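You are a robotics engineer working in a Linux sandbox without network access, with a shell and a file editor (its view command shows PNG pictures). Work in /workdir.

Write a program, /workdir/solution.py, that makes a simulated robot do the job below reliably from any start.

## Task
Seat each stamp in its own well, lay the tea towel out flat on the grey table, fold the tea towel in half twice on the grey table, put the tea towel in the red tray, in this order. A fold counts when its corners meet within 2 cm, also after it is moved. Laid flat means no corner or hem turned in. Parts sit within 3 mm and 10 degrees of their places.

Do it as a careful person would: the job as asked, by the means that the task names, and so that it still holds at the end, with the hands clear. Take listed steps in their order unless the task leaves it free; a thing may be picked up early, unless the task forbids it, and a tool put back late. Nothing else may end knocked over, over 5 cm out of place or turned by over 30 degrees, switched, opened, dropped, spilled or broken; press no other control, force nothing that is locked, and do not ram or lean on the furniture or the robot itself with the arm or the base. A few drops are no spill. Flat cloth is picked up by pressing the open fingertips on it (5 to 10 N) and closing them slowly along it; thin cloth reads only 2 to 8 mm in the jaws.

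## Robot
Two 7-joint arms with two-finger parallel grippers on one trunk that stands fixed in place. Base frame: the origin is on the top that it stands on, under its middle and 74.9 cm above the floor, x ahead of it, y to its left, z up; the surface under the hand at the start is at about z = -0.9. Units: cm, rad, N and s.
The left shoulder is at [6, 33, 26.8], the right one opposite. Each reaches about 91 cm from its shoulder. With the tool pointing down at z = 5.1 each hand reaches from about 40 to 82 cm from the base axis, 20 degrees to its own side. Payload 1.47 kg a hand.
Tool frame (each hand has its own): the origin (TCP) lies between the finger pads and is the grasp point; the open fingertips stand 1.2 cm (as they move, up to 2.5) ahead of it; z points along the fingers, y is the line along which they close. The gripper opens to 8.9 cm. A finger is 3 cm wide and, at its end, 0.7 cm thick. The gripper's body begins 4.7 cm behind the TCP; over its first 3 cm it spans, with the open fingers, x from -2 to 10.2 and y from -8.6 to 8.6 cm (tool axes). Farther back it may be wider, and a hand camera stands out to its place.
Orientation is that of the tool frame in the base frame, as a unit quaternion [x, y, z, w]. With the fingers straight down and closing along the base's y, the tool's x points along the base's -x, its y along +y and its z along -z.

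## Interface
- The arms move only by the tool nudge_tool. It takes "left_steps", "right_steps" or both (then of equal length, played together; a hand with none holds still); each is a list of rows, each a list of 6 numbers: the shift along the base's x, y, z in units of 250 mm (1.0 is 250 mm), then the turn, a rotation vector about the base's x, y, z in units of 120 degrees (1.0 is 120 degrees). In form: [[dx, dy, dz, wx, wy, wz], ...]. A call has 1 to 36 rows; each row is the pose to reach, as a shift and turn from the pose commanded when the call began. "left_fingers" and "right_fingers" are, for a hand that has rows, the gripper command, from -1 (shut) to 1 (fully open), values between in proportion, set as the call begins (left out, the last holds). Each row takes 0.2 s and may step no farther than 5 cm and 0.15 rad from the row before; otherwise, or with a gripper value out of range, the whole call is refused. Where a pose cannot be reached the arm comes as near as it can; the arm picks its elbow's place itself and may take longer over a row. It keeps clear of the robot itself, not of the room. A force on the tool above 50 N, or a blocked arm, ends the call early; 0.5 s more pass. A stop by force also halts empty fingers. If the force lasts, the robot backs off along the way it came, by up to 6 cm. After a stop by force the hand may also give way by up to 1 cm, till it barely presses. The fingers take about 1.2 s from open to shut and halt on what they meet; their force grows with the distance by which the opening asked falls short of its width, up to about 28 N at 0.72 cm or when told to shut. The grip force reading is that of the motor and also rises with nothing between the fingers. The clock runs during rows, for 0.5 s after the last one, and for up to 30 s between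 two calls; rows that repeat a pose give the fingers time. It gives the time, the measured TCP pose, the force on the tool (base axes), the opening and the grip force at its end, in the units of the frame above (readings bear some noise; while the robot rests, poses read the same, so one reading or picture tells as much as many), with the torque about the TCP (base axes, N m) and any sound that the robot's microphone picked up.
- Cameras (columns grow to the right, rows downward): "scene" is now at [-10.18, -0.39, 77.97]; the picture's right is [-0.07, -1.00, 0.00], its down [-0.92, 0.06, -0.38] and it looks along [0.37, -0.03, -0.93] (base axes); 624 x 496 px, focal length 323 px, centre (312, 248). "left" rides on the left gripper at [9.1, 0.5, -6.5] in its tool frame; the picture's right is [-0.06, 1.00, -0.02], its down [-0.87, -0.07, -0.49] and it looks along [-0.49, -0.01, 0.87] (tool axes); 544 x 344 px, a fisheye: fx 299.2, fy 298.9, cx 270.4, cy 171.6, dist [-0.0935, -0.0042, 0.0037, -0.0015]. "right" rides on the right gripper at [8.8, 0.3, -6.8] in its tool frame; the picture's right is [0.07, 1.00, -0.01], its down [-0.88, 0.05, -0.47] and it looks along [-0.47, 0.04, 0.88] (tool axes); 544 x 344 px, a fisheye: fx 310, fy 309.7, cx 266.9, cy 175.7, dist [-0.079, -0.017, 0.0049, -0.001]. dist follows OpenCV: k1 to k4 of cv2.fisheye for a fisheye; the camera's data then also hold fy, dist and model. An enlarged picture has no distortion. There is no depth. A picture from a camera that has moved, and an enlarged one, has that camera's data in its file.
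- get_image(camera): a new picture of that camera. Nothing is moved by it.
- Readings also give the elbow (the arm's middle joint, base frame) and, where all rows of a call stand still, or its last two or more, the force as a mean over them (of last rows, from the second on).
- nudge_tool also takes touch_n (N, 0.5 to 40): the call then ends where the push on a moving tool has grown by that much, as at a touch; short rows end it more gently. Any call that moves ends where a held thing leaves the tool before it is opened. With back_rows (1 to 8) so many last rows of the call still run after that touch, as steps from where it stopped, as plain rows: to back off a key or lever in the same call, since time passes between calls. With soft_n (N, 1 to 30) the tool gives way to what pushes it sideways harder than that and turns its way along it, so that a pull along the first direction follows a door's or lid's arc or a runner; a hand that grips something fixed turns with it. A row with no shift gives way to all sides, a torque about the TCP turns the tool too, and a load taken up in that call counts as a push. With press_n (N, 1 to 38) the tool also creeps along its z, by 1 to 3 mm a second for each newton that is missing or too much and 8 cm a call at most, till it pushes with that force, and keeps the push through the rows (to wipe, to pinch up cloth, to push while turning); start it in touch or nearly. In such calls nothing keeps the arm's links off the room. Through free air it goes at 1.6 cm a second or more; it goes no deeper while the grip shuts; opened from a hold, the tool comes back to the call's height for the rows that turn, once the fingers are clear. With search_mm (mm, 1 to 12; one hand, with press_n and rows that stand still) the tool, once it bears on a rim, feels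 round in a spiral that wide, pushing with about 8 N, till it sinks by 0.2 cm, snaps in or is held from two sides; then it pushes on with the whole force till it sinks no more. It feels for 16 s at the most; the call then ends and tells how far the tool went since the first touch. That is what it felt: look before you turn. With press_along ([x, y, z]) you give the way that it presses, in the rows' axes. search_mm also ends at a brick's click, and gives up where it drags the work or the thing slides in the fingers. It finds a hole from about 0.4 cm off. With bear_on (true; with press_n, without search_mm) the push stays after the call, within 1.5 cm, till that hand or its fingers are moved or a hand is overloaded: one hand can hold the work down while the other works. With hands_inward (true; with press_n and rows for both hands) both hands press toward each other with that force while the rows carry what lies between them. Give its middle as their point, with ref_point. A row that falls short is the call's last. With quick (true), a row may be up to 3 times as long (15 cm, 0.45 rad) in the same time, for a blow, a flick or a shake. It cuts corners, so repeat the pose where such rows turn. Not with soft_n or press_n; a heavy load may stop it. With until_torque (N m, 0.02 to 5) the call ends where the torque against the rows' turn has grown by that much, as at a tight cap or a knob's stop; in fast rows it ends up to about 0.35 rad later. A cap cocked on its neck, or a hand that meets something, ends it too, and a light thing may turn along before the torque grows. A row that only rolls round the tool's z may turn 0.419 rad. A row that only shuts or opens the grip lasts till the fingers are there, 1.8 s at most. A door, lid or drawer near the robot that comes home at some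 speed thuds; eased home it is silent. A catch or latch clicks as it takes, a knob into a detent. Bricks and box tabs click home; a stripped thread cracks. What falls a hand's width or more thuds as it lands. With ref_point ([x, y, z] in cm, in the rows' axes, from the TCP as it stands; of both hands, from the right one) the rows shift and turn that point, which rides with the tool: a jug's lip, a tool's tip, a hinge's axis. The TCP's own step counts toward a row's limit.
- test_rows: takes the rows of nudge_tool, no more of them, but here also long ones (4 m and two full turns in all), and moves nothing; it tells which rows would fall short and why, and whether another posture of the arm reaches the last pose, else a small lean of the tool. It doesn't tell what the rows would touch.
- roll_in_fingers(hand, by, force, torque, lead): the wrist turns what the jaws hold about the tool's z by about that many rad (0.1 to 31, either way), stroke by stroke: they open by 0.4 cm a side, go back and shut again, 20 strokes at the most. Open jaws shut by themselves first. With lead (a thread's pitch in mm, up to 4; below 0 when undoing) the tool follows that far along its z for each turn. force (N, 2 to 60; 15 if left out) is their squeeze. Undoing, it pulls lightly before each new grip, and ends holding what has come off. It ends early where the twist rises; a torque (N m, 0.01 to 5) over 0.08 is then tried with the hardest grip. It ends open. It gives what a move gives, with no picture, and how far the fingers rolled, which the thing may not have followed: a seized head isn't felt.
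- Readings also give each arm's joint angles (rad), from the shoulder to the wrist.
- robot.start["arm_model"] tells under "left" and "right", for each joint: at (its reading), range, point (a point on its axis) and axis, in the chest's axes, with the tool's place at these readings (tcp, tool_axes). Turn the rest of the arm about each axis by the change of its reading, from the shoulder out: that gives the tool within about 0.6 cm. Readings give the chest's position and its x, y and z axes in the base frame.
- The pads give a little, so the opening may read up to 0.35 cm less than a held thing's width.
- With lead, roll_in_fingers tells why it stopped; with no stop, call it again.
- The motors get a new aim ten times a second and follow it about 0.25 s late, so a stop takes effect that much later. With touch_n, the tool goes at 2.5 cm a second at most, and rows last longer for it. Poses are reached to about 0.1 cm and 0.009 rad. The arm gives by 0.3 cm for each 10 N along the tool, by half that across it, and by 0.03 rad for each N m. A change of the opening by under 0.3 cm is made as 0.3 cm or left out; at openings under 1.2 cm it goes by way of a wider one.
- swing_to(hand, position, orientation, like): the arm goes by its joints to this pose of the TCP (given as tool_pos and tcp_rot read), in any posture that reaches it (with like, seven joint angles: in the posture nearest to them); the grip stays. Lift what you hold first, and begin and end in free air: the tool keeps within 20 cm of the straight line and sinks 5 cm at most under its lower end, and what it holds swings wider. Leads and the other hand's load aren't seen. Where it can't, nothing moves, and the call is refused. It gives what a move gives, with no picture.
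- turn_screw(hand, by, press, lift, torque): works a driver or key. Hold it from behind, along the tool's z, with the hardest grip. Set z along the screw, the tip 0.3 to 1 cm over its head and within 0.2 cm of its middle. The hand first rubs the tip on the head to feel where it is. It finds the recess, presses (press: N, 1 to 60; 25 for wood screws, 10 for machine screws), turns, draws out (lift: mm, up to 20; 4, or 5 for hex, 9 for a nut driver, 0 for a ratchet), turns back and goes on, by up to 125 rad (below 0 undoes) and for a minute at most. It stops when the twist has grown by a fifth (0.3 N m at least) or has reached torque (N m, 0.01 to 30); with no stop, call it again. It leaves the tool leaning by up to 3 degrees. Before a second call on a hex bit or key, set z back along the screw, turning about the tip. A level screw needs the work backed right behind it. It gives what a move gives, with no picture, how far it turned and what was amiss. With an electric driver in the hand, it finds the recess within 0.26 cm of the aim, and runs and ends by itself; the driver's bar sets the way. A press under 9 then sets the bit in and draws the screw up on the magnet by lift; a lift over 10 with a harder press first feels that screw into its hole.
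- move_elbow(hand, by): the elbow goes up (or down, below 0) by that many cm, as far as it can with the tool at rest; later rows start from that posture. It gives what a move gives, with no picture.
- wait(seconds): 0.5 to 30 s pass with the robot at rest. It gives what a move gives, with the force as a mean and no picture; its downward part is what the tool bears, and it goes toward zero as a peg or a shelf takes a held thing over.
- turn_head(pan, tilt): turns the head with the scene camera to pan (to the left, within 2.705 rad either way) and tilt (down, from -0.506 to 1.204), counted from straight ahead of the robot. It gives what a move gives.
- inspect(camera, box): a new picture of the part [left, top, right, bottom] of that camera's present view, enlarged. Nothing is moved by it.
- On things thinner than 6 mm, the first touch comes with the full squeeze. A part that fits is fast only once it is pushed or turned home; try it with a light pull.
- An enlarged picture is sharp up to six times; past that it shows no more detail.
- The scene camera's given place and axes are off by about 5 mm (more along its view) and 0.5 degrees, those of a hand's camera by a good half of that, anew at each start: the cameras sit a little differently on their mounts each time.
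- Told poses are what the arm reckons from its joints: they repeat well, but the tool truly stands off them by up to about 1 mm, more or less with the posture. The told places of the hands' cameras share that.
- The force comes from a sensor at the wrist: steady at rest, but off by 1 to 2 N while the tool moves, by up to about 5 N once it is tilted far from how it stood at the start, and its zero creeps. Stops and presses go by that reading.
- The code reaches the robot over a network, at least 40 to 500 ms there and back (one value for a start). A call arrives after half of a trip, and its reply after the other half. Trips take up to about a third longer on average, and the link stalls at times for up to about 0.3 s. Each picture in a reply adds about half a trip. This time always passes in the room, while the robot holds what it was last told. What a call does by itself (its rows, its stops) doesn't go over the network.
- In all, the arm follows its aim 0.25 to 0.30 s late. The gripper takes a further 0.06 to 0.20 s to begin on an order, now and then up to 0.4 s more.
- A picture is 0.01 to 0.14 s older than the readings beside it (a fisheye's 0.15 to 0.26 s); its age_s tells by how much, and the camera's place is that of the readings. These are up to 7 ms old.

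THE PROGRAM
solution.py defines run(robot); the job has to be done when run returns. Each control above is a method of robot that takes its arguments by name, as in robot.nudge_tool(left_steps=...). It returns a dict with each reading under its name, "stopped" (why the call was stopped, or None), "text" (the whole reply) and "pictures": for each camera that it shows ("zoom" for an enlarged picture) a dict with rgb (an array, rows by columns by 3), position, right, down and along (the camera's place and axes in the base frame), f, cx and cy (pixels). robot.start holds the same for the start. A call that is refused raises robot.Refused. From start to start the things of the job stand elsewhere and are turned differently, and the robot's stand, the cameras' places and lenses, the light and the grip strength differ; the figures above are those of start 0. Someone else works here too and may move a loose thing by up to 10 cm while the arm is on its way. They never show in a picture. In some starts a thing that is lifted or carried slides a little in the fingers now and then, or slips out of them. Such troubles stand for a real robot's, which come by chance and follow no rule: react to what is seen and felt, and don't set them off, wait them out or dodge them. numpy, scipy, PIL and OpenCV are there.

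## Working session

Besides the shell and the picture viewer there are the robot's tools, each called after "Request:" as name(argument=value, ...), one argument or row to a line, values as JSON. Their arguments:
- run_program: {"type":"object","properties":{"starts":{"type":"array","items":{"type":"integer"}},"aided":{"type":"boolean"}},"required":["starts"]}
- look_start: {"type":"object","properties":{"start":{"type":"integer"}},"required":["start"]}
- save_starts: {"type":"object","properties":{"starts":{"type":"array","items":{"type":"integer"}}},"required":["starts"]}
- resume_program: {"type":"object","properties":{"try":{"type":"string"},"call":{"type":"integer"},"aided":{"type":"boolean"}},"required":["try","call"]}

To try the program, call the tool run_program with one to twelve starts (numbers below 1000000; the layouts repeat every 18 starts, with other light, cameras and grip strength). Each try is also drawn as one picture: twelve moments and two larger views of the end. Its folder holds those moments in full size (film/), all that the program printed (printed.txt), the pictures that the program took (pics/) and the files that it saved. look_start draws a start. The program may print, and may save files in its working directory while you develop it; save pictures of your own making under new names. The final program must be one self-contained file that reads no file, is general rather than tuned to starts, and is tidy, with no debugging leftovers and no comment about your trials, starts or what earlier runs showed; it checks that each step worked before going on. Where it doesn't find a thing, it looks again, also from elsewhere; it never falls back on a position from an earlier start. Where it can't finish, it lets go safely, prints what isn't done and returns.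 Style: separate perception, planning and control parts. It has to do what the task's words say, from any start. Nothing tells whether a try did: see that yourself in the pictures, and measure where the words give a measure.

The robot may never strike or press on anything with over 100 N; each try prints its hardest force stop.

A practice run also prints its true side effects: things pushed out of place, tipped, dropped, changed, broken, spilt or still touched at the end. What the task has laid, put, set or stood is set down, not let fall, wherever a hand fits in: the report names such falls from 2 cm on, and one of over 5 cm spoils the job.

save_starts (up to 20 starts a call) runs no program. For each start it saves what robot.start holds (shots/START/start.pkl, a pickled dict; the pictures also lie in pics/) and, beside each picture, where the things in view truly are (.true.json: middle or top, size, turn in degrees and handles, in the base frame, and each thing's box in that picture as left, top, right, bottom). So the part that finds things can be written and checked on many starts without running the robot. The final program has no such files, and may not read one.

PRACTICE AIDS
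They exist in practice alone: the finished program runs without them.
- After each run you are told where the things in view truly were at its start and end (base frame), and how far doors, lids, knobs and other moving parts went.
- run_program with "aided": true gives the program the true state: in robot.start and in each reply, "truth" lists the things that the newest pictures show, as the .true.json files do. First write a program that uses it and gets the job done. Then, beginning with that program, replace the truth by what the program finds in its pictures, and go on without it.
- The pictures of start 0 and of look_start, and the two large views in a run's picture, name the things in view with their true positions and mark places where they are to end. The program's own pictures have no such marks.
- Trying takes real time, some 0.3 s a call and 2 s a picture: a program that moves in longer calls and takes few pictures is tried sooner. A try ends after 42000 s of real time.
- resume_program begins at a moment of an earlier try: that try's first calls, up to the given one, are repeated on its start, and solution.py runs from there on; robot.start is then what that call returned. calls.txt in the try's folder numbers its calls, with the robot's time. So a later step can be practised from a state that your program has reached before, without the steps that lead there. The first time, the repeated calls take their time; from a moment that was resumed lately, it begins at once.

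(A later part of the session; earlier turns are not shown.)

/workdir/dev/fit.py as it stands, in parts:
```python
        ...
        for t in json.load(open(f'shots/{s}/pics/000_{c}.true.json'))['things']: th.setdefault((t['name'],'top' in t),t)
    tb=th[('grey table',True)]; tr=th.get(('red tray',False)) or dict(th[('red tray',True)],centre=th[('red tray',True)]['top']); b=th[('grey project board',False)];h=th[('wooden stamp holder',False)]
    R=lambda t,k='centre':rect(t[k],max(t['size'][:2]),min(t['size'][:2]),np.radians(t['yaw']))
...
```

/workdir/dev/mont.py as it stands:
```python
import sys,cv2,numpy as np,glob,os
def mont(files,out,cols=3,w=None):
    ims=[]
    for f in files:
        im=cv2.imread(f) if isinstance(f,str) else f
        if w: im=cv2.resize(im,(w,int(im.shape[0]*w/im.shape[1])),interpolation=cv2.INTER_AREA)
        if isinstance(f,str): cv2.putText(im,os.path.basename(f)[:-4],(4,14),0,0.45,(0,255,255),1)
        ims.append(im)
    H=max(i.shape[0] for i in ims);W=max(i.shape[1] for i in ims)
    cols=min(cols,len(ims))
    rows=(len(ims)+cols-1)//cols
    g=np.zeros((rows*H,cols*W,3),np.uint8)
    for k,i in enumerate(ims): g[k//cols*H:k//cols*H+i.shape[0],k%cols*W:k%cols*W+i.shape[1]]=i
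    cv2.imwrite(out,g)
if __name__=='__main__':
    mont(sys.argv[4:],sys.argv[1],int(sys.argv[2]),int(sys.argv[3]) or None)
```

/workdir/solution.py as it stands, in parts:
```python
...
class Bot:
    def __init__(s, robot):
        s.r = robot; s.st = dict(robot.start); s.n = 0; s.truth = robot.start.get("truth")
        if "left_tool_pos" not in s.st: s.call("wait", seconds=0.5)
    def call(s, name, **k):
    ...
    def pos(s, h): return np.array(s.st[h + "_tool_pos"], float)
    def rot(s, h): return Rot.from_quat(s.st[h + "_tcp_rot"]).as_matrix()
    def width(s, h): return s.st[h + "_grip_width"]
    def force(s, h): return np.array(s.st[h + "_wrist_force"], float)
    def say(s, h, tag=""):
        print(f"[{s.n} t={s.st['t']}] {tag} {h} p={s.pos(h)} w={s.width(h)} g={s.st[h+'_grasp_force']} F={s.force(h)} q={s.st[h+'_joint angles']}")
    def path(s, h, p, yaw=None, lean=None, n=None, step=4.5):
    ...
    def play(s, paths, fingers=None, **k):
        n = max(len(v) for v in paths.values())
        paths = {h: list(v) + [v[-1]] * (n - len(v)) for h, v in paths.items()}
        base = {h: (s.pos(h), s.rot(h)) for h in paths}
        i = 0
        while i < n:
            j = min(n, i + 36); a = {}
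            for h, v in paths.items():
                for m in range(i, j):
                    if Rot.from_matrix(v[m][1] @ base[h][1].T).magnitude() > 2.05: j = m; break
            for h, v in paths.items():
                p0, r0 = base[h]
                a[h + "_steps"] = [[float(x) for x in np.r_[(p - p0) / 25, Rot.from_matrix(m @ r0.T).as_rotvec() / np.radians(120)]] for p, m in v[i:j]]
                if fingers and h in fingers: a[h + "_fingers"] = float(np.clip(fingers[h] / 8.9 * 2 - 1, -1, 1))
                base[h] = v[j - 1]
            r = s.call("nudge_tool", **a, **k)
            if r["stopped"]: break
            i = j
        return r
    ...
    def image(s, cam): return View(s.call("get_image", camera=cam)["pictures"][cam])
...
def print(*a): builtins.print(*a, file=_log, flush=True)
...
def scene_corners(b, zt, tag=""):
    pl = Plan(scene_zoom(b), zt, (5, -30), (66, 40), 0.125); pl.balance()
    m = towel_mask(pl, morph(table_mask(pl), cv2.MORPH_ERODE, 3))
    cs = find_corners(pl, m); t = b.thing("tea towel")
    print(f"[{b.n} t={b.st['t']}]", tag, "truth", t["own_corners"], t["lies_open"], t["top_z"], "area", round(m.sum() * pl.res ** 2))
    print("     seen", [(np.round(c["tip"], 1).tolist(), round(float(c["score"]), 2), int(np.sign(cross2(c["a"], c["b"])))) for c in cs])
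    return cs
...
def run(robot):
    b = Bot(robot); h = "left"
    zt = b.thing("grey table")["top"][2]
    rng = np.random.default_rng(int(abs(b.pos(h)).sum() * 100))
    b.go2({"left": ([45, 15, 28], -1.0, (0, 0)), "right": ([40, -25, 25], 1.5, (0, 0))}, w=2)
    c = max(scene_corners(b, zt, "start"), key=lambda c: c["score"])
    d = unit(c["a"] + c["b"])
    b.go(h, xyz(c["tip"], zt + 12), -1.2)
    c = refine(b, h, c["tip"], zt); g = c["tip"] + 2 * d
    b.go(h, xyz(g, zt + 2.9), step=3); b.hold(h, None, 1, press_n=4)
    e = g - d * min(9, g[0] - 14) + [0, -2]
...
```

View /workdir/out/m.png

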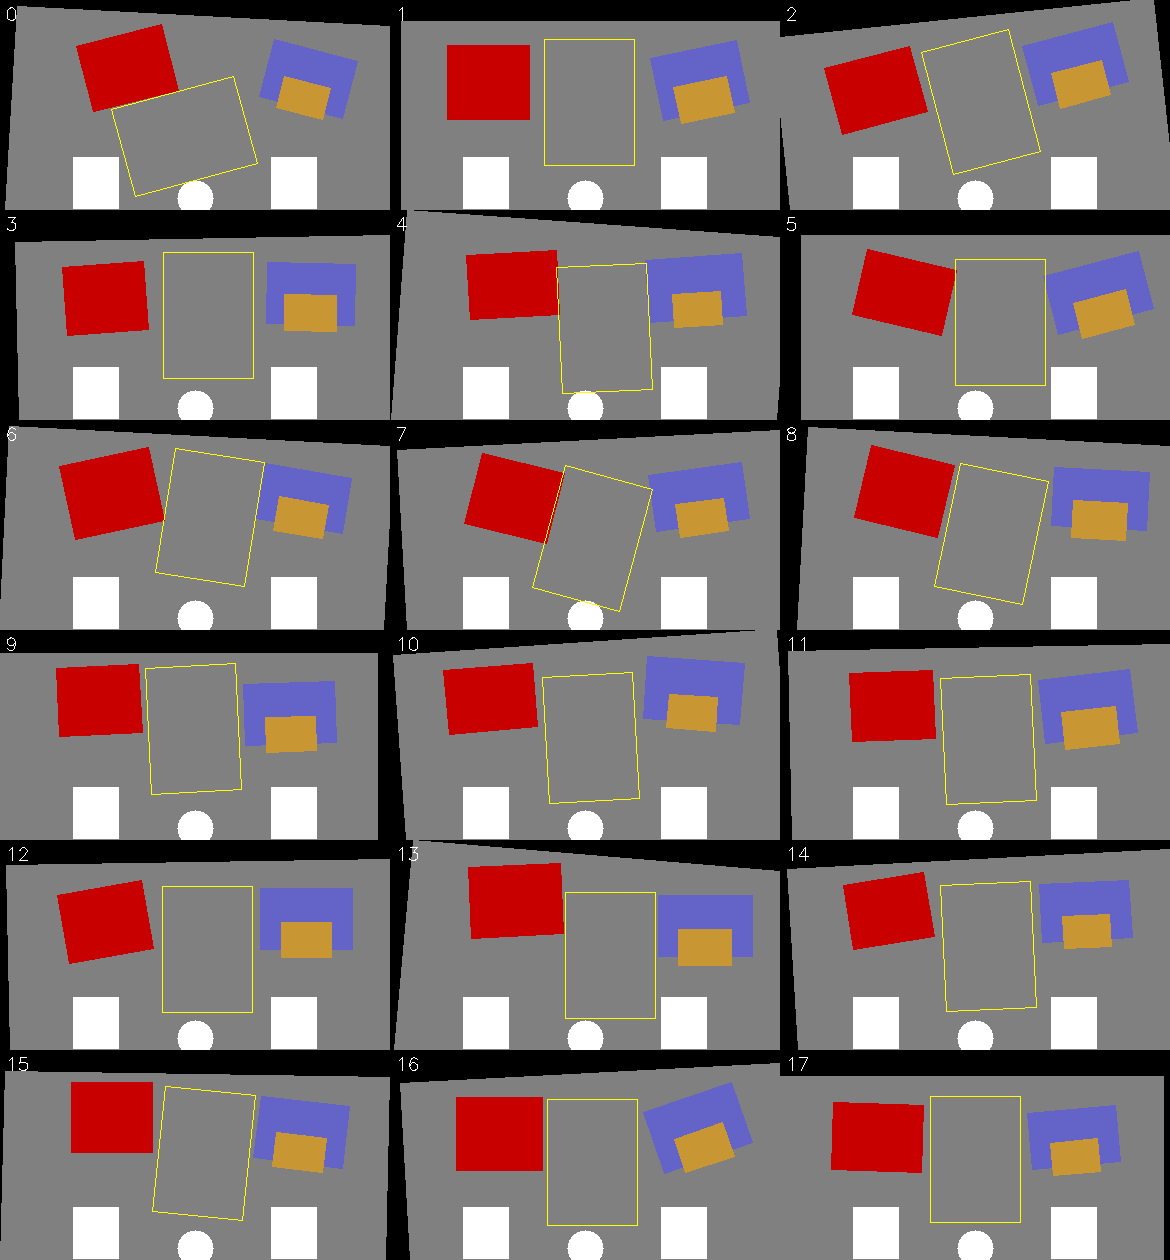

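```bash
cd /workdir
mkdir -p src && cat > src/a_base.py <<'E'
"""Seat the stamps, then lay out, fold twice and put away the tea towel.

Units are cm, rad and N in the robot's base frame. The file has four parts: geometry and
control, perception, planning, and the steps of the job.
"""
from collections import namedtuple
from itertools import combinations

import cv2
import numpy as np
from scipy import ndimage as ndi
from scipy.optimize import least_squares, linear_sum_assignment
from scipy.spatial.transform import Rotation

HANDS = ("left", "right")
SIDE = {"left": 1, "right": -1}
OTHER = {"left": "right", "right": "left"}
SHOULDER = {"left": np.array([6.0, 33.0]), "right": np.array([6.0, -33.0])}
FULL_OPENING = 8.9
TIP = 2.55            # the nearly shut fingertips stand this far ahead of the TCP
UP = np.array([0.0, 0.0, 1.0])


class Setback(Exception):
    """A step did not work out; the caller looks again and retries or gives up."""


# ======================================================================================
# Geometry
# ======================================================================================

def wrap(angle, period=2 * np.pi):
    return (angle + period / 2) % period - period / 2


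def norm(v):
    return np.linalg.norm(v, axis=-1)


def unit(v):
    v = np.asarray(v, float)
    return v / np.maximum(norm(v), 1e-9)[..., None]


def cross(a, b):
    return a[..., 0] * b[..., 1] - a[..., 1] * b[..., 0]


def heading(v):
    return np.arctan2(v[1], v[0])


def direction(angle):
    return np.stack([np.cos(angle), np.sin(angle)], -1)


def turned(v, angle):
    c, s = np.cos(angle), np.sin(angle)
    return np.asarray(v, float) @ np.array([[c, s], [-s, c]])


def at(p, z):
    """The point or points p at the height z."""
    p = np.asarray(p, float)[..., :2]
    return np.concatenate([p, np.full(p.shape[:-1] + (1,), z)], -1)


def leaning(lean):
    """The rotation that swings a downward axis toward the level vector lean, by its length."""
    return Rotation.from_rotvec([lean[1], -lean[0], 0.0]).as_matrix()


def tool_axes(yaw, lean=(0.0, 0.0)):
    """Fingers down, the camera's side toward yaw, and then leant."""
    c, s = np.cos(yaw), np.sin(yaw)
    return leaning(lean) @ np.array([[c, s, 0.0], [s, -c, 0.0], [0.0, 0.0, -1.0]])


def yaw_and_lean(axes):
    z = axes[:, 2]
    lean = unit(z[:2]) * np.arctan2(norm(z[:2]), -z[2])
    return heading(leaning(-lean) @ axes[:, 0]), lean


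def azimuth(hand, p):
    return heading(np.asarray(p[:2]) - SHOULDER[hand])


# ======================================================================================
# Control
# ======================================================================================

Pose = namedtuple("Pose", "position yaw lean", defaults=(None, (0.0, 0.0)))


class Arms:
    """Moves the hands through lists of poses and keeps the newest readings."""

    def __init__(self, robot):
        self.robot = robot
        self.readings = robot.start
        if "left_tool_pos" not in self.readings:
            self.call("wait", seconds=0.5)

    def call(self, name, **arguments):
        reply = getattr(self.robot, name)(**arguments)
        if "left_tool_pos" in reply:
            self.readings = reply
        return reply

    def position(self, hand):
        return np.array(self.readings[hand + "_tool_pos"], float)

    def axes(self, hand):
        return Rotation.from_quat(self.readings[hand + "_tcp_rot"]).as_matrix()

    def yaw(self, hand):
        return yaw_and_lean(self.axes(hand))[0]

    def opening(self, hand):
        return self.readings[hand + "_grip_width"]

    def squeeze(self, hand):
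        return self.readings[hand + "_grasp_force"]

    def force(self, hand):
        return np.array(self.readings[hand + "_wrist_force"], float)

    def span(self):
        return norm(self.position("left") - self.position("right"))

    def _state(self, hand):
        """Position, lean and yaw in one vector; the yaw counts the turns of the wrist."""
        p = self.position(hand)
        yaw, lean = yaw_and_lean(self.axes(hand))
        wound = azimuth(hand, p) + SIDE[hand] * self.readings[hand + "_joint angles"][6]
        return np.r_[p, lean, wound + wrap(yaw - wound)]

    def _rows(self, routes, step):
        """Cut routes into short rows; the hands pass their poses at the same time."""
        rows = {hand: [self._state(hand)] for hand in routes}
        for poses in zip(*routes.values()):
            changes = {}
            for hand, pose in zip(routes, poses):
                last, ahead = rows[hand][-1], azimuth(hand, pose.position)
                yaw = last[5] if pose.yaw is None else ahead + wrap(pose.yaw - ahead)
                changes[hand] = np.r_[pose.position, pose.lean, yaw] - last
            count = 1 + int(max(max(norm(d[:3]) / step, norm(d[3:]) / 0.13) for d in changes.values()))
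            for hand, change in changes.items():
                rows[hand] += list(rows[hand][-1] + np.outer(np.arange(1, count + 1) / count, change))
        return {hand: [(r[:3], tool_axes(r[5], r[3:5])) for r in rows[hand]] for hand in rows}

    def move(self, routes, step=4.5, opening=None, **options):
        """Take each hand through its pose or poses. Returns why it was stopped, or None."""
        routes = {hand: [r] if isinstance(r, Pose) else r for hand, r in routes.items()}
        rows = self._rows(routes, step)
        while any(len(r) > 1 for r in rows.values()):
            steps = {hand: np.array([np.r_[(p - r[0][0]) / 25,
                                           Rotation.from_matrix(m @ r[0][1].T).as_rotvec() / np.radians(120)]
                                     for p, m in r[1:37]]) for hand, r in rows.items()}
            count = min(np.argmax(np.r_[norm(s[:, 3:]) > 0.98, True]) for s in steps.values())
            stopped = self._nudge({hand: s[:count] for hand, s in steps.items()}, opening, options)
            if stopped:
                return stopped
            rows = {hand: r[count:] for hand, r in rows.items()}
        return None

    def go(self, hand, position, yaw=None, lean=(0.0, 0.0), **options):
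        return self.move({hand: Pose(position, yaw, lean)}, **options)

    def shift(self, hands, offset, step=4.5, opening=None, **options):
        """Shift the hands by an offset without turning them."""
        count = min(36, 1 + int(norm(offset) / step))
        steps = np.outer(np.arange(1, count + 1) / count, np.r_[offset, 0, 0, 0]) / 25
        return self._nudge({hand: steps for hand in hands}, opening, options)

    def stay(self, hands, opening=None, rows=1, **options):
        """Keep the hands where they are, while the fingers move or the tools press."""
        return self._nudge({hand: np.zeros((rows, 6)) for hand in hands}, opening, options)

    def _nudge(self, steps, opening, options):
        arguments = {hand + "_steps": s.tolist() for hand, s in steps.items()}
        if opening is not None:
            command = float(np.clip(2 * opening / FULL_OPENING - 1, -1, 1))
            arguments.update({hand + "_fingers": command for hand in steps})
        return self.call("nudge_tool", **arguments, **options)["stopped"]


E
cat > src/b_see.py <<'E'
# ======================================================================================
# Perception: cameras
# ======================================================================================

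class View:
    """A picture with its camera, a pinhole or a fisheye."""

    def __init__(self, picture):
        self.rgb = np.asarray(picture["rgb"])
        self.position = np.array(picture["position"], float)
        self.axes = np.array([picture["right"], picture["down"], picture["along"]], float)
        self.focal = np.array([picture["f"], picture.get("fy", picture["f"])], float)
        self.centre = np.array([picture["cx"], picture["cy"]], float)
        self.dist = picture["dist"] if picture.get("model") == "fisheye" else None

    def project(self, points):
        q = (np.asarray(points, float) - self.position) @ self.axes.T
        if self.dist is None:
            return q[..., :2] / np.maximum(q[..., 2:], 1e-3) * self.focal + self.centre
        angle = np.arctan2(norm(q[..., :2]), q[..., 2])
        bent = angle * (1 + sum(k * np.minimum(angle, 1.2) ** (2 * i + 2) for i, k in enumerate(self.dist)))
        return unit(q[..., :2]) * bent[..., None] * self.focal + self.centre

    def shows(self, points, margin=2):
        pixels = self.project(points)
        return ((pixels > margin) & (pixels < np.array(self.rgb.shape[1::-1]) - 1 - margin)).all(-1)

    def slide(self, points, z):
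        """Where the lines of sight through the points meet the height z."""
        sight = np.asarray(points, float) - self.position
        return self.position + sight * (z - self.position[2]) / sight[..., 2:]


class Cameras:
    """Takes enlarged pictures of places given in the base frame."""

    def __init__(self, arms):
        self.arms = arms
        self.whole = {}
        for name in ("scene",) + HANDS:
            view = self.whole[name] = View(arms.call("get_image", camera=name)["pictures"][name])
            if name in HANDS:
                view.position = (view.position - arms.position(name)) @ arms.axes(name)
                view.axes = view.axes @ arms.axes(name)

    def look(self, name, centre, reach):
        """A picture of all within reach (one figure, or one each for x and y) of centre."""
        points = centre + at(direction(np.linspace(0, 2 * np.pi, 17)) * reach, 0.0)
        if name in HANDS:
            points = (points - self.arms.position(name)) @ self.arms.axes(name)
        whole = self.whole[name]
        pixels, size = whole.project(points), np.array(whole.rgb.shape[1::-1])
        low = np.clip(pixels.min(0), 0, size - 40)
        high = np.clip(pixels.max(0), low + 40, size)
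        box = [int(v) for v in (*low, *high)]
        return View(self.arms.call("inspect", camera=name, box=box)["pictures"]["zoom"])


class Plan:
    """A picture laid onto a level plane: rows run along x, columns along y.

    yellow and red are colour ratios counted from the table's grey, so that shade and the
    camera's cast drop out.
    """

    def __init__(self, view, centre, reach, cell, grey=None):
        self.view, self.cell, self.z = view, cell, centre[2]
        self.low, high = centre[:2] - reach, centre[:2] + reach
        ticks = [np.arange(self.low[i], high[i], cell) for i in (0, 1)]
        self.xy = np.stack(np.meshgrid(*ticks, indexing="ij"), -1)
        points = at(self.xy, self.z)
        pixels = view.project(points).astype(np.float32)
        smooth = cv2.GaussianBlur(view.rgb.astype(np.float32), (0, 0), 0.6)
        self.rgb = cv2.remap(smooth, pixels[..., 0], pixels[..., 1], cv2.INTER_LINEAR)
        self.light = self.rgb.max(-1)
        self.shown = view.shows(points)
        self.seen = self.shown & (self.light > 45)
        yellow, red = chroma(self.rgb)
        self.grey = self._commonest_grey(yellow, red, grey)
        self.yellow, self.red = yellow - self.grey[0], red - self.grey[1]

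    def _commonest_grey(self, yellow, red, expected):
        pale = self.seen & (np.abs(yellow) < 0.4) & (np.abs(red) < 0.25) & (self.light < 250)
        if expected is not None:
            pale &= np.abs(yellow - expected[0]) < 0.035
        if pale.sum() < 200:
            return expected or (0.0, 0.0)
        counts, edges = np.histogram(yellow[pale], 160, (-0.4, 0.4))
        peak = edges[ndi.gaussian_filter1d(counts.astype(float), 1).argmax()] + 0.0025
        near = pale & (np.abs(yellow - peak) < 0.015)
        return np.median(yellow[near]), np.median(red[near])

    def sample(self, image, points):
        index = (np.asarray(points)[..., :2] - self.low) / self.cell
        values = ndi.map_coordinates(image.astype(np.float32), index.reshape(-1, 2).T, order=1)
        return values.reshape(index.shape[:-1])

    def grown(self, mask, by):
        """The mask widened by that many cm, or narrowed if below 0."""
        if by < 0:
            return ~self.grown(~mask, -by)
        away = cv2.distanceTransform((~mask).astype(np.uint8), cv2.DIST_L2, 5)
        return away <= max(1.0, by / self.cell)

    def opened(self, mask, by):
        return self.grown(self.grown(mask, -by), by)

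    def closed(self, mask, by):
        return self.grown(self.grown(mask, by), -by)

    def area(self, mask):
        return mask.sum() * self.cell ** 2

    def outline(self, mask):
        """The anticlockwise outline of the mask's largest part, a point every mm."""
        contours = cv2.findContours(mask.astype(np.uint8), cv2.RETR_EXTERNAL, cv2.CHAIN_APPROX_NONE)[0]
        line = max(contours, key=cv2.contourArea)[:, 0, ::-1] * self.cell + self.low
        line = ndi.gaussian_filter1d(line, 1.0, axis=0, mode="wrap")
        return resampled(line if cross(line, np.roll(line, -1, 0)).sum() > 0 else line[::-1], 0.1)


def chroma(rgb):
    log = np.log(rgb + 4.0)
    return (log[..., 0] + log[..., 1]) / 2 - log[..., 2], log[..., 0] - log[..., 1]


def resampled(loop, spacing):
    loop = np.vstack([loop, loop[:1]])
    along = np.r_[0, np.cumsum(norm(np.diff(loop, axis=0)))]
    ticks = np.arange(0, along[-1], spacing)
    return np.c_[np.interp(ticks, along, loop[:, 0]), np.interp(ticks, along, loop[:, 1])]


def largest(mask, weight=None):
    labels, count = ndi.label(mask)
    if count == 0:
        return mask
    return labels == 1 + np.argmax(ndi.sum(mask if weight is None else weight, labels, range(1, count + 1)))


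def hull(mask):
    if not mask.any():
        return mask
    corners = cv2.convexHull(np.argwhere(mask)[:, ::-1].astype(np.int32))
    return cv2.fillConvexPoly(np.zeros(mask.shape, np.uint8), corners, 1) > 0


class Box(namedtuple("Box", "centre size yaw")):
    """A level rectangle; size[0] is its extent along yaw, which lies within 45 degrees of x."""

    @classmethod
    def around(cls, points):
        centre, size, degrees = cv2.minAreaRect(np.asarray(points, np.float32))
        swapped = round(degrees / 90) % 2
        return cls(np.array(centre), np.array(size[::-1] if swapped else size),
                   np.radians(degrees - 90 * round(degrees / 90)))

    def point(self, ahead, left):
        """The point at those fractions (-1 to 1) of the half extents."""
        return self.centre + turned(self.size / 2 * (ahead, left), self.yaw)

    def corners(self):
        return np.array([self.point(*f) for f in ((1, 1), (-1, 1), (-1, -1), (1, -1))])


# ======================================================================================
# Perception: table, tray and towel
# ======================================================================================

def bare_table(plan):
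    grey = plan.seen & (np.abs(plan.yellow) < 0.03) & (np.abs(plan.red) < 0.04)
    return largest(plan.opened(plan.closed(grey, plan.cell), 0.6))


def tray_mask(plan):
    broad = plan.opened(plan.red > 0.45, 3.0)
    return plan.grown(broad, 1.6) & (plan.red > 0.3)


def towel_mask(plan, allowed):
    """The cream cloth with its coloured print, told from the grey by tint and brightness."""
    allowed = allowed & plan.seen
    cream = plan.opened(allowed & (plan.yellow > 0.04) & (plan.yellow < 0.25) & (np.abs(plan.red) < 0.1), 0.4)
    if not cream.any():
        return cream
    tint = np.hypot(np.where(plan.yellow > 0, plan.yellow, 0.4 * plan.yellow), 0.6 * plan.red)
    bright = np.log(plan.rgb.mean(-1) + 4)
    bare = plan.closed(allowed & (tint < 0.025) & (plan.light < 248), plan.cell) & ~plan.grown(cream, 2.5)

    def spread(image):
        small = cv2.resize(image.astype(np.float32), None, fx=plan.cell, fy=plan.cell, interpolation=cv2.INTER_AREA)
        return cv2.GaussianBlur(small, (0, 0), 5)

    usual = bright[bare].mean() if bare.any() else bright.max()
    ground = cv2.resize((spread(bright * bare) + 1e-4 * usual) / (spread(bare) + 1e-4), bright.shape[::-1])
    score = tint / 0.045 + np.clip((bright - ground - 0.04) / 0.12, -0.3, 0.75) + 0.5 * (plan.light > 250)
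    mask = plan.closed(plan.opened(allowed & (score > 1), plan.cell), 0.25)
    return ndi.binary_fill_holes(largest(mask, cream))


class Corner(namedtuple("Corner", "tip short long score")):
    """A point of the towel's outline, the ways along its two hems, and how true a corner it is."""

    @property
    def outward(self):
        return -unit(self.short + self.long)

    @property
    def hand(self):
        """The hand that holds it when the towel hangs by this short hem, its upper face toward the robot."""
        return "left" if cross(self.short, self.long) < 0 else "right"


def stripe_score(plan, tip, short, long):
    """Likeness (up to 1) to the two red stripes that run beside a short hem."""
    depth, along = np.arange(0.4, 4.4, 0.1), np.arange(0.4, 2.5, 0.3)[:, None]
    red = np.clip(plan.sample(plan.red, tip + short * along[..., None] + long * depth[:, None]), 0, 0.6)
    red, best = red - red.mean(), 0.0
    for shift in np.arange(-0.4, 0.41, 0.1):
        for scale in (0.85, 0.93, 1.0):
            for slope in (-0.2, -0.1, 0.0, 0.1, 0.2):
                x = (depth - shift - slope * (along - 0.8)) / scale
                model = np.exp(-((x - 1.95) / 0.27) ** 2) + np.exp(-((x - 3.12) / 0.27) ** 2)
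                best = max(best, (model * red).mean() / model.std() / (red.std() + 0.01))
    return best


def find_corners(plan, outline):
    ahead, behind = np.roll(outline, -20, 0) - outline, np.roll(outline, 20, 0) - outline
    angle = np.arctan2(cross(ahead, behind), (ahead * behind).sum(1)) % (2 * np.pi)
    corners = []
    for i in np.flatnonzero((angle == ndi.minimum_filter1d(angle, 41, mode="wrap")) & (angle < 2.25)):
        tip, hems = outline[i], []
        for way in (1, -1):
            points = outline[(i + way * np.arange(4, 36)) % len(outline)]
            middle = points.mean(0)
            along = np.linalg.svd(points - middle)[2][0]
            hems.append((middle, along * np.sign(along @ (middle - tip))))
        (m1, d1), (m2, d2) = hems
        if abs(cross(d1, d2)) > 0.3:
            meeting = m1 + d1 * cross(m2 - m1, d2) / cross(d1, d2)
            tip = meeting if norm(meeting - tip) < 0.7 else tip
        either = [Corner(tip, a, b, stripe_score(plan, tip, a, b)) for a, b in ((d1, d2), (d2, d1))]
        corners.append(max(either, key=lambda c: c.score))
    return corners


E
cat > dev/dbg.py <<'E'

# ---- dev wrappers
import builtins, pickle, traceback, time as _time
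_log = open("log.txt", "a")
np.set_printoptions(precision=2, suppress=True, linewidth=200)
_S = dict(n=0, truth={}, t=0, views=[], tag="")
def log(*a): builtins.print(f"[{_S['n']} t={_S['t']:.0f}]", *a, file=_log, flush=True)
def _keep(r):
    for t in r.get("truth") or []: _S["truth"][(t["name"], "top" in t)] = t
def thing(name, top=None):
    T = _S["truth"]
    return T.get((name, bool(top))) or T.get((name, not top))
_call0 = Arms.call
def _call(self, name, **k):
    if _S["n"] == 0: _keep(self.robot.start)
    r = _call0(self, name, **k); _S["n"] += 1; _keep(r); _S["t"] = r.get("t", _S["t"])
    if r.get("stopped") and "touch_n" not in k: log("  STOP", r["stopped"])
    if name == "inspect":
        p = dict(r["pictures"]["zoom"]); p["rgb"] = cv2.imencode(".png", np.asarray(p["rgb"]))[1]
        st = [f.name for f in traceback.extract_stack()[-7:-2]]
        p.update(n=_S["n"], cam=k["camera"], truth={a[0]: b for a, b in _S["truth"].items()}, stack=st, tag=_S["tag"],
                 readings={a: b for a, b in self.readings.items() if a.startswith(("left", "right"))})
        with open("views.pkl", "ab") as f: pickle.dump(p, f)
    return r
Arms.call = _call
_move0 = Arms.move
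def _move(self, routes, *a, **k):
    s = _move0(self, routes, *a, **k)
    if not s and "press_n" not in k:
        for h, r in routes.items():
            g = r if isinstance(r, Pose) else r[-1]
            if norm(self.position(h) - g.position) > 0.6 or (g.yaw is not None and abs(wrap(self.yaw(h) - g.yaw)) > 0.1):
                log("  SHORT", h, np.array(g.position), g.yaw, "at", self.position(h), round(self.yaw(h), 2), traceback.extract_stack()[-2].name, traceback.extract_stack()[-3].name)
    return s
Arms.move = _move
def towel_log(tag):
    t = thing("tea towel")
    if t: log(tag, "TRUE", t["own_corners"], t["lies_open"], t["top_z"])
E
cat > dev/e6.py <<'E'
GRIP_INSET = 2.6
class Job:
    def __init__(s, robot):
        s.a = Arms(robot); s.c = Cameras(s.a); s.zt = thing("grey table", 1)["top"][2]
        s.rng = np.random.default_rng(int(abs(s.a.position("left")).sum() * 100)); s.flip = {}
    def z(s, p, h): return at(p, s.zt + h)
    def park(s, hands=HANDS):
        s.a.move({h: Pose(s.z((46, 30 * SIDE[h]), 24), 0.6 * SIDE[h]) for h in hands})
    def scene(s):
        c = s.z((35, 2), 0); return Plan(s.c.look("scene", c, 31), c, 31, 0.125)
    def towel(s, tag):
        _S["tag"] = tag
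        pl = s.scene(); ok = pl.grown(hull(bare_table(pl)), -0.4) & ~pl.grown(tray_mask(pl), 0.45) & (pl.xy[..., 1] > s.yb - 4)
        m = towel_mask(pl, ok); o = pl.outline(m); cs = find_corners(pl, o); towel_log(tag)
        log("   seen", round(pl.area(m)), [(c.tip.round(1).tolist(), round(float(c.score), 2), c.hand[0]) for c in cs]); return o, cs
    def refine(s, h, c):
        p = s.z(c.tip, 0.1); pl = Plan(s.c.look(h, p, 9), p, 10, 0.08)
        cs = find_corners(pl, pl.outline(towel_mask(pl, ~pl.grown(tray_mask(pl), 0.45) & (pl.xy[..., 0] < s.xf - 0.5))))
        cs = [k for k in cs if norm(k.tip - c.tip) < 3]
        if not cs: log("   no refine"); return c
        k = min(cs, key=lambda k: norm(k.tip - c.tip) - 3 * k.score); log("   refined", k.tip, round(k.score, 2), k.hand); return k
    def yaw_for(s, h, p, outward, end=None):
        best = None
        for flip in (0, np.pi):
            yaw = heading(outward) + flip; j = wrap(yaw - azimuth(h, p)); cam = p + 10 * direction(yaw)
            cost = flip * 0.1 + 10 * max(0, abs(j) - 2.8) + max(0, 13 - norm(cam)) + sum(max(0, 17 - norm(cam - b)) for b in SHOULDER.values())
            if end is not None: cost += 3 * max(0, abs(j + end[1] + azimuth(h, p) - azimuth(h, end[0])) - 2.8)
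            if best is None or cost < best[0]: best = (cost, flip)
        return best[1]
    def close(s, hands, w=3.0, press=7, mode=None):
        a = s.a; t0 = _S["t"]; mode = s.rng.integers(4) if mode is None else mode
        a.stay(hands, rows=2, press_n=press); F0 = [a.force(h)[2] for h in hands]; z0 = [round(a.position(h)[2] - s.zt, 2) for h in hands]
        if mode == 0: a.stay(hands, 0, press_n=press)
        if mode == 1: a.stay(hands, 0)
        if mode == 2:
            for x in np.linspace(w, 1.25, 4)[1:]: a.stay(hands, x, press_n=press)
            a.stay(hands, 0)
        if mode == 3:
            a.stay(hands, 1.25, press_n=press); a.stay(hands, 0.5); a.shift(hands, 0.2 * UP, opening=0); a.stay(hands, 0, 3)
        r = [(a.opening(h), a.squeeze(h), a.force(h)[2]) for h in hands]
        a.shift(hands, 2.5 * UP, step=1.5)
        for h, x, f, z in zip(hands, r, F0, z0): log("PINCH", _S["tag"], "mode", mode, "w", w, h, "F0", f, "z0", z, "closed", *x, "lifted", a.opening(h), a.squeeze(h), "dt", round(_S["t"] - t0, 1))
        return all(a.opening(h) > 0.04 for h in hands)
    def take(s, h, c, end=None, w=3.0, inset=GRIP_INSET):
        a = s.a; f = s.flip[h] = s.yaw_for(h, c.tip, c.outward, end)
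        for k in range(3):
            a.go(h, s.z(c.tip - inset * c.outward, 13), heading(c.outward) + f, opening=w)
            c = s.refine(h, c)
            a.go(h, s.z(c.tip - inset * c.outward, 3.1), heading(c.outward) + f, step=3)
            if s.close([h], w): return c
        raise Setback("no grip")
    def held(s, hands=HANDS):
        if not all(s.a.opening(h) > 0.04 for h in hands): raise Setback("lost " + str([s.a.opening(h) for h in hands]))
    def pair(s, x, h, span, out, lean=0.0, y=None):
        return {k: Pose(s.z((x, (s.yc if y is None else y) + SIDE[k] * span / 2), h), SIDE[k] * out + s.flip[k], lean * unit(SHOULDER[k] - (x + 15, s.yc + SIDE[k] * span / 2))) for k in HANDS}
    def route(s, *pairs, **k): return s.a.move({h: [p[h] for p in pairs] for h in HANDS}, **k)
    def stretch(s, x, h, out, most):
        a = s.a; d = a.span()
        a.move({k: Pose(s.z(a.position(k), 20)) for k in HANDS}, step=3.5); d = a.span()
        u = (a.position("left") - a.position("right"))[:2]; m = (a.position("left") + a.position("right"))[:2] / 2
        half = wrap(np.pi / 2 - heading(u)) / 2; m = (m + (x, s.yc)) / 2
        mid = {k: Pose(s.z(m + SIDE[k] * turned(u, half) / 2, (20 + h) / 2), -half + SIDE[k] * out + s.flip[k]) for k in HANDS}
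        s.route(mid, s.pair(x, h, d, out), step=3.5); s.held()
        st = s.route(s.pair(x, h, most, out), step=0.3, touch_n=3)
        log("stretch", round(d, 1), "->", round(a.span(), 1), a.force("left"), a.force("right"), bool(st)); s.held(); return a.span()
    def let_go(s, hands, w=4):
        s.a.stay(hands, w); s.a.shift(hands, 10 * UP, step=3)
    def flatten(s):
        a = s.a
        o, cs = s.towel("heap"); c = max(cs, key=lambda c: min(c.score, 0.88) - 0.001 * c.tip[0]); H = c.hand; O = OTHER[H]; sg = SIDE[H]
        s.take(H, c)
        f = s.flip[H]
        a.move({H: [Pose(s.z((28, s.yc), 30)), Pose(s.z((26, s.yc), 53)), Pose(s.z((19, s.yc - 2 * sg), 53), f + 0.3 * sg)]}, step=4); s.held([H])
        a.go(H, s.z((60, s.yc + 10 * sg), 14), f + 0.3 * sg, step=3)
        for k in range(3):
            s.held([H]); o, cs = s.towel("kite" if k == 0 else "spread"); p = a.position(H)
            good = [c for c in cs if c.score > 0.84 and c.hand == O and 19 < norm(s.z(c.tip, TIP) - p) < 31 and k > 0]
            if good:
                c = max(good, key=lambda c: c.score)
                s.take(O, c, (np.array([40, s.yc - 13 * sg]), wrap(-sg * np.pi / 4 - heading(c.outward))))
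                span = s.stretch(36, 46, np.pi / 4, 52)
                if span < 31: break
            else:
                far = o[norm(o - p[:2]).argmax()]; u = unit(p[:2] - far)
                c = min(cs, key=lambda c: norm(c.tip - far) - 5 * c.score)
                if norm(c.tip - far) > 5: c = Corner(far, turned(u, .7), turned(u, -.7), 0)
                s.take(O, c, (np.array([45, s.yc - 24 * sg]), wrap(-sg * np.pi / 2 - heading(-u))))
                span = s.stretch(50, 33, np.pi / 2, 54)
            span -= 1.5
            s.route(s.pair(55, 27, span, np.pi / 2), s.pair(29, 12, span, np.pi / 2), step=2.5); s.held()
            s.towel("crown")
            a.go(O, s.z((27, s.yc - 12 * sg), 5), step=3); s.let_go([O]); s.park([O])
        else: raise Setback("no partner")
        xe = s.xf - 5; span -= 0.7; x0 = max(xe - 45, 10)
        s.route(s.pair(x0, 44, span, np.pi / 4, 0.3), step=3); s.held(); s.c.look("scene", s.z((20, 0), 10), 25); towel_log("hang")
        s.route(s.pair(x0 + 8, 36, span, np.pi / 4, 0.1), s.pair(xe - 3, 5, span, np.pi / 4), s.pair(xe, 3.1, span, np.pi / 4), step=2.2); s.held()
        s.let_go(HANDS); s.park(); s.towel("laid")
    def C(s): return np.array(thing("tea towel")["own_corners"])[:, :2]
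    def arc(s, g, t, yaw, height, lean):
        R = {}
        for h in HANDS:
            u = unit(t[h] - g[h])
            R[h] = [Pose(s.z(g[h] + (t[h] - g[h]) * f, TIP + z), yaw[h], -u * lean * f) for f, z in ((0.15, height * .55), (0.33, height * .9), (0.5, height), (0.67, height * .85), (0.85, height * .45), (1, 1.2 + lean * 1.5))]
        s.a.move(R, step=2.2); s.held()
    def fold1(s):
        a = s.a; C = s.C(); i = np.argsort(-C[:, 0])[:2]; i = i[np.argsort(-C[i, 1])]; idx = dict(zip(HANDS, i)); g = {}; yaw = {}
        for h in HANDS:
            k = idx[h]; c = Corner(C[k], unit(C[3 - k] - C[k]), unit(C[k ^ 1] - C[k]), 1); g[h] = c.tip - GRIP_INSET * c.outward; yaw[h] = heading(c.outward)
        _S["tag"] = "fold1"
        for k in range(3):
            a.move({h: [Pose(s.z(g[h], 10), yaw[h]), Pose(s.z(g[h], 3.1), yaw[h])] for h in HANDS}, opening=3, step=3.5)
            if s.close(HANDS): break
        a.shift(HANDS, np.array([9, 0, 0.]), step=2); s.towel("dragged"); C = s.C(); t = {}
        for h in HANDS:
            k = idx[h] ^ 1; g[h] = a.position(h)[:2]; t[h] = C[k] + GRIP_INSET * unit(unit(C[3 - k] - C[k]) + unit(C[k ^ 1] - C[k]))
        lean = [0, 0.5][s.rng.integers(2)]; log("fold1 lean", lean)
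        s.arc(g, t, yaw, 15, lean)
        for h in HANDS: s.c.look(h, a.position(h) - TIP * UP, 6)
        s.let_go(HANDS)
        for h in HANDS: s.c.look(h, s.z(t[h], 0), 8)
        s.park(); s.towel("fold1"); s.idx = idx
    def fold2(s):
        a = s.a; o, cs = s.towel("pre2"); B = Box.around(o); log("box", B)
        w = [3.0, 4.5][s.rng.integers(2)]; ins = (w * 0.5 + 1.4) / 2 ** .5; fx, fy = 1 - 2 * ins / B.size
        g = dict(left=B.point(fx, fy), right=B.point(-fx, fy)); t = dict(left=B.point(fx, -fy), right=B.point(-fx, -fy))
        yaw = dict(left=B.yaw + np.pi / 4, right=B.yaw + 3 * np.pi / 4); _S["tag"] = "fold2"
        a.move({h: [Pose(s.z(g[h], 12), yaw[h]), Pose(s.z(g[h], 3.4), yaw[h])] for h in HANDS}, opening=w, step=3.5)
        s.close(HANDS, w, 8); a.shift(HANDS, np.array([0, -1.5, 3.]), step=2)
        for h in HANDS: s.c.look(h, a.position(h) - TIP * UP, 7)
        towel_log("fold2 lifted"); s.arc(g, t, yaw, 11, 0); s.let_go(HANDS); s.park(); s.towel("fold2")
    def room(s):
        a = s.a; c = s.z((42, 30), 3); pl = Plan(s.c.look("scene", c, 26), c, 26, 0.2); B = Box.around(pl.xy[largest(tray_mask(pl))]); log("tray", B, thing("red tray"))
        d = s.yc + 20 - B.corners()[:, 1].min()
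        if d < 1: return
        g = B.point(0, -0.98); yaw = B.yaw
        a.move({"left": [Pose(s.z(g, 12), yaw), Pose(s.z(g, TIP + 1.1), yaw)]}, opening=5); a.stay(["left"], 0); log("tray grip", a.opening("left"), a.squeeze("left"), a.force("left"))
        a.shift(["left"], np.array([0, d, 0]), step=2); log("tray moved", d, a.force("left")); s.let_go(["left"]); s.park(["left"])
def run(robot):
    s = Job(robot); a = s.a
    b = thing("grey project board"); s.yb = Box(np.array(b["centre"][:2]), np.array(b["size"][:2]), np.radians(b["yaw"] - 90)).corners()[:, 1].max()
    s.yc = max(s.yb + 18, -1); t = thing("grey table", 1); ang = np.radians(t["yaw"] + 90)
    s.xf = min(t["top"][0] + (39 - (y - t["top"][1]) * np.sin(ang)) / np.cos(ang) for y in (s.yc - 16, s.yc + 16)); log("lane", s.yb, s.yc, s.xf)
    a.move({"left": Pose(s.z((50, -2), 34), 0), "right": Pose(s.z((46, -30), 24), -0.6)}, opening=3)
    try:
        s.room(); s.park()
        for k in range(2):
            try: s.flatten(); break
            except Setback as e:
                log("SETBACK", e)
                for h in HANDS:
                    if a.opening(h) < 1: a.go(h, s.z((40, s.yc + 10 * SIDE[h]), 6)); s.let_go([h]); s.park([h])
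                s.park()
        else: return
        s.fold1(); s.fold2()
    except Exception: log(traceback.format_exc())
E
cat src/a_base.py src/b_see.py dev/dbg.py dev/e6.py > solution.py && python3 -c "
import ast;ast.parse(open('solution.py').read())" && cat > dev/vw.py <<'E'
"""vw.py RUN starts(comma|all) regex(on 'n cam tag stack') cols width [pick e.g. -1 or 0:3]"""
import sys,glob,re,pickle,cv2,numpy as np
sys.path.insert(0,'dev')
from mont import mont
def load(d):
    out=[]
    try:
        with open(d+'/views.pkl','rb') as f:
            while True:
                try: out.append(pickle.load(f))
                except EOFError: break
    except FileNotFoundError: pass
    return out
def dec(p):
    p=dict(p);p['rgb']=cv2.imdecode(p['rgb'],1);return p
def dirs(run,starts='all'):
    ds=sorted(glob.glob(f'runs/{int(run):03d}_*'),key=lambda d:int(re.findall(r'start(\d+)',d)[0]))
    return ds if starts=='all' else [d for s in starts.split(',') for d in ds if re.findall(r'start(\d+)',d)[0]==s]
def key(p): return f"{p['n']} {p['cam']} {p['tag']} {' '.join(p['stack'])}"
if __name__=='__main__':
    ims=[]
    for d in dirs(sys.argv[1],sys.argv[2]):
        V=[p for p in load(d) if re.search(sys.argv[3],key(p))]
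        if len(sys.argv)>6:
            s=sys.argv[6]; V=V[slice(*[int(x) if x else None for x in s.split(':')])] if ':' in s else V[int(s):][:1]
        for p in V:
            im=dec(p)['rgb'][...,::-1];w=int(sys.argv[5]);im=cv2.resize(im,(w,im.shape[0]*w//im.shape[1]),interpolation=cv2.INTER_AREA)
            cv2.putText(im,f"s{d.split('start')[1]} {p['n']} {p['cam'][0]} {p['tag']}",(3,12),0,0.42,(255,0,255),1);ims.append(im)
    print(len(ims));mont(ims,'out/m.png',int(sys.argv[4]))
E
```

```text
(no output)
```

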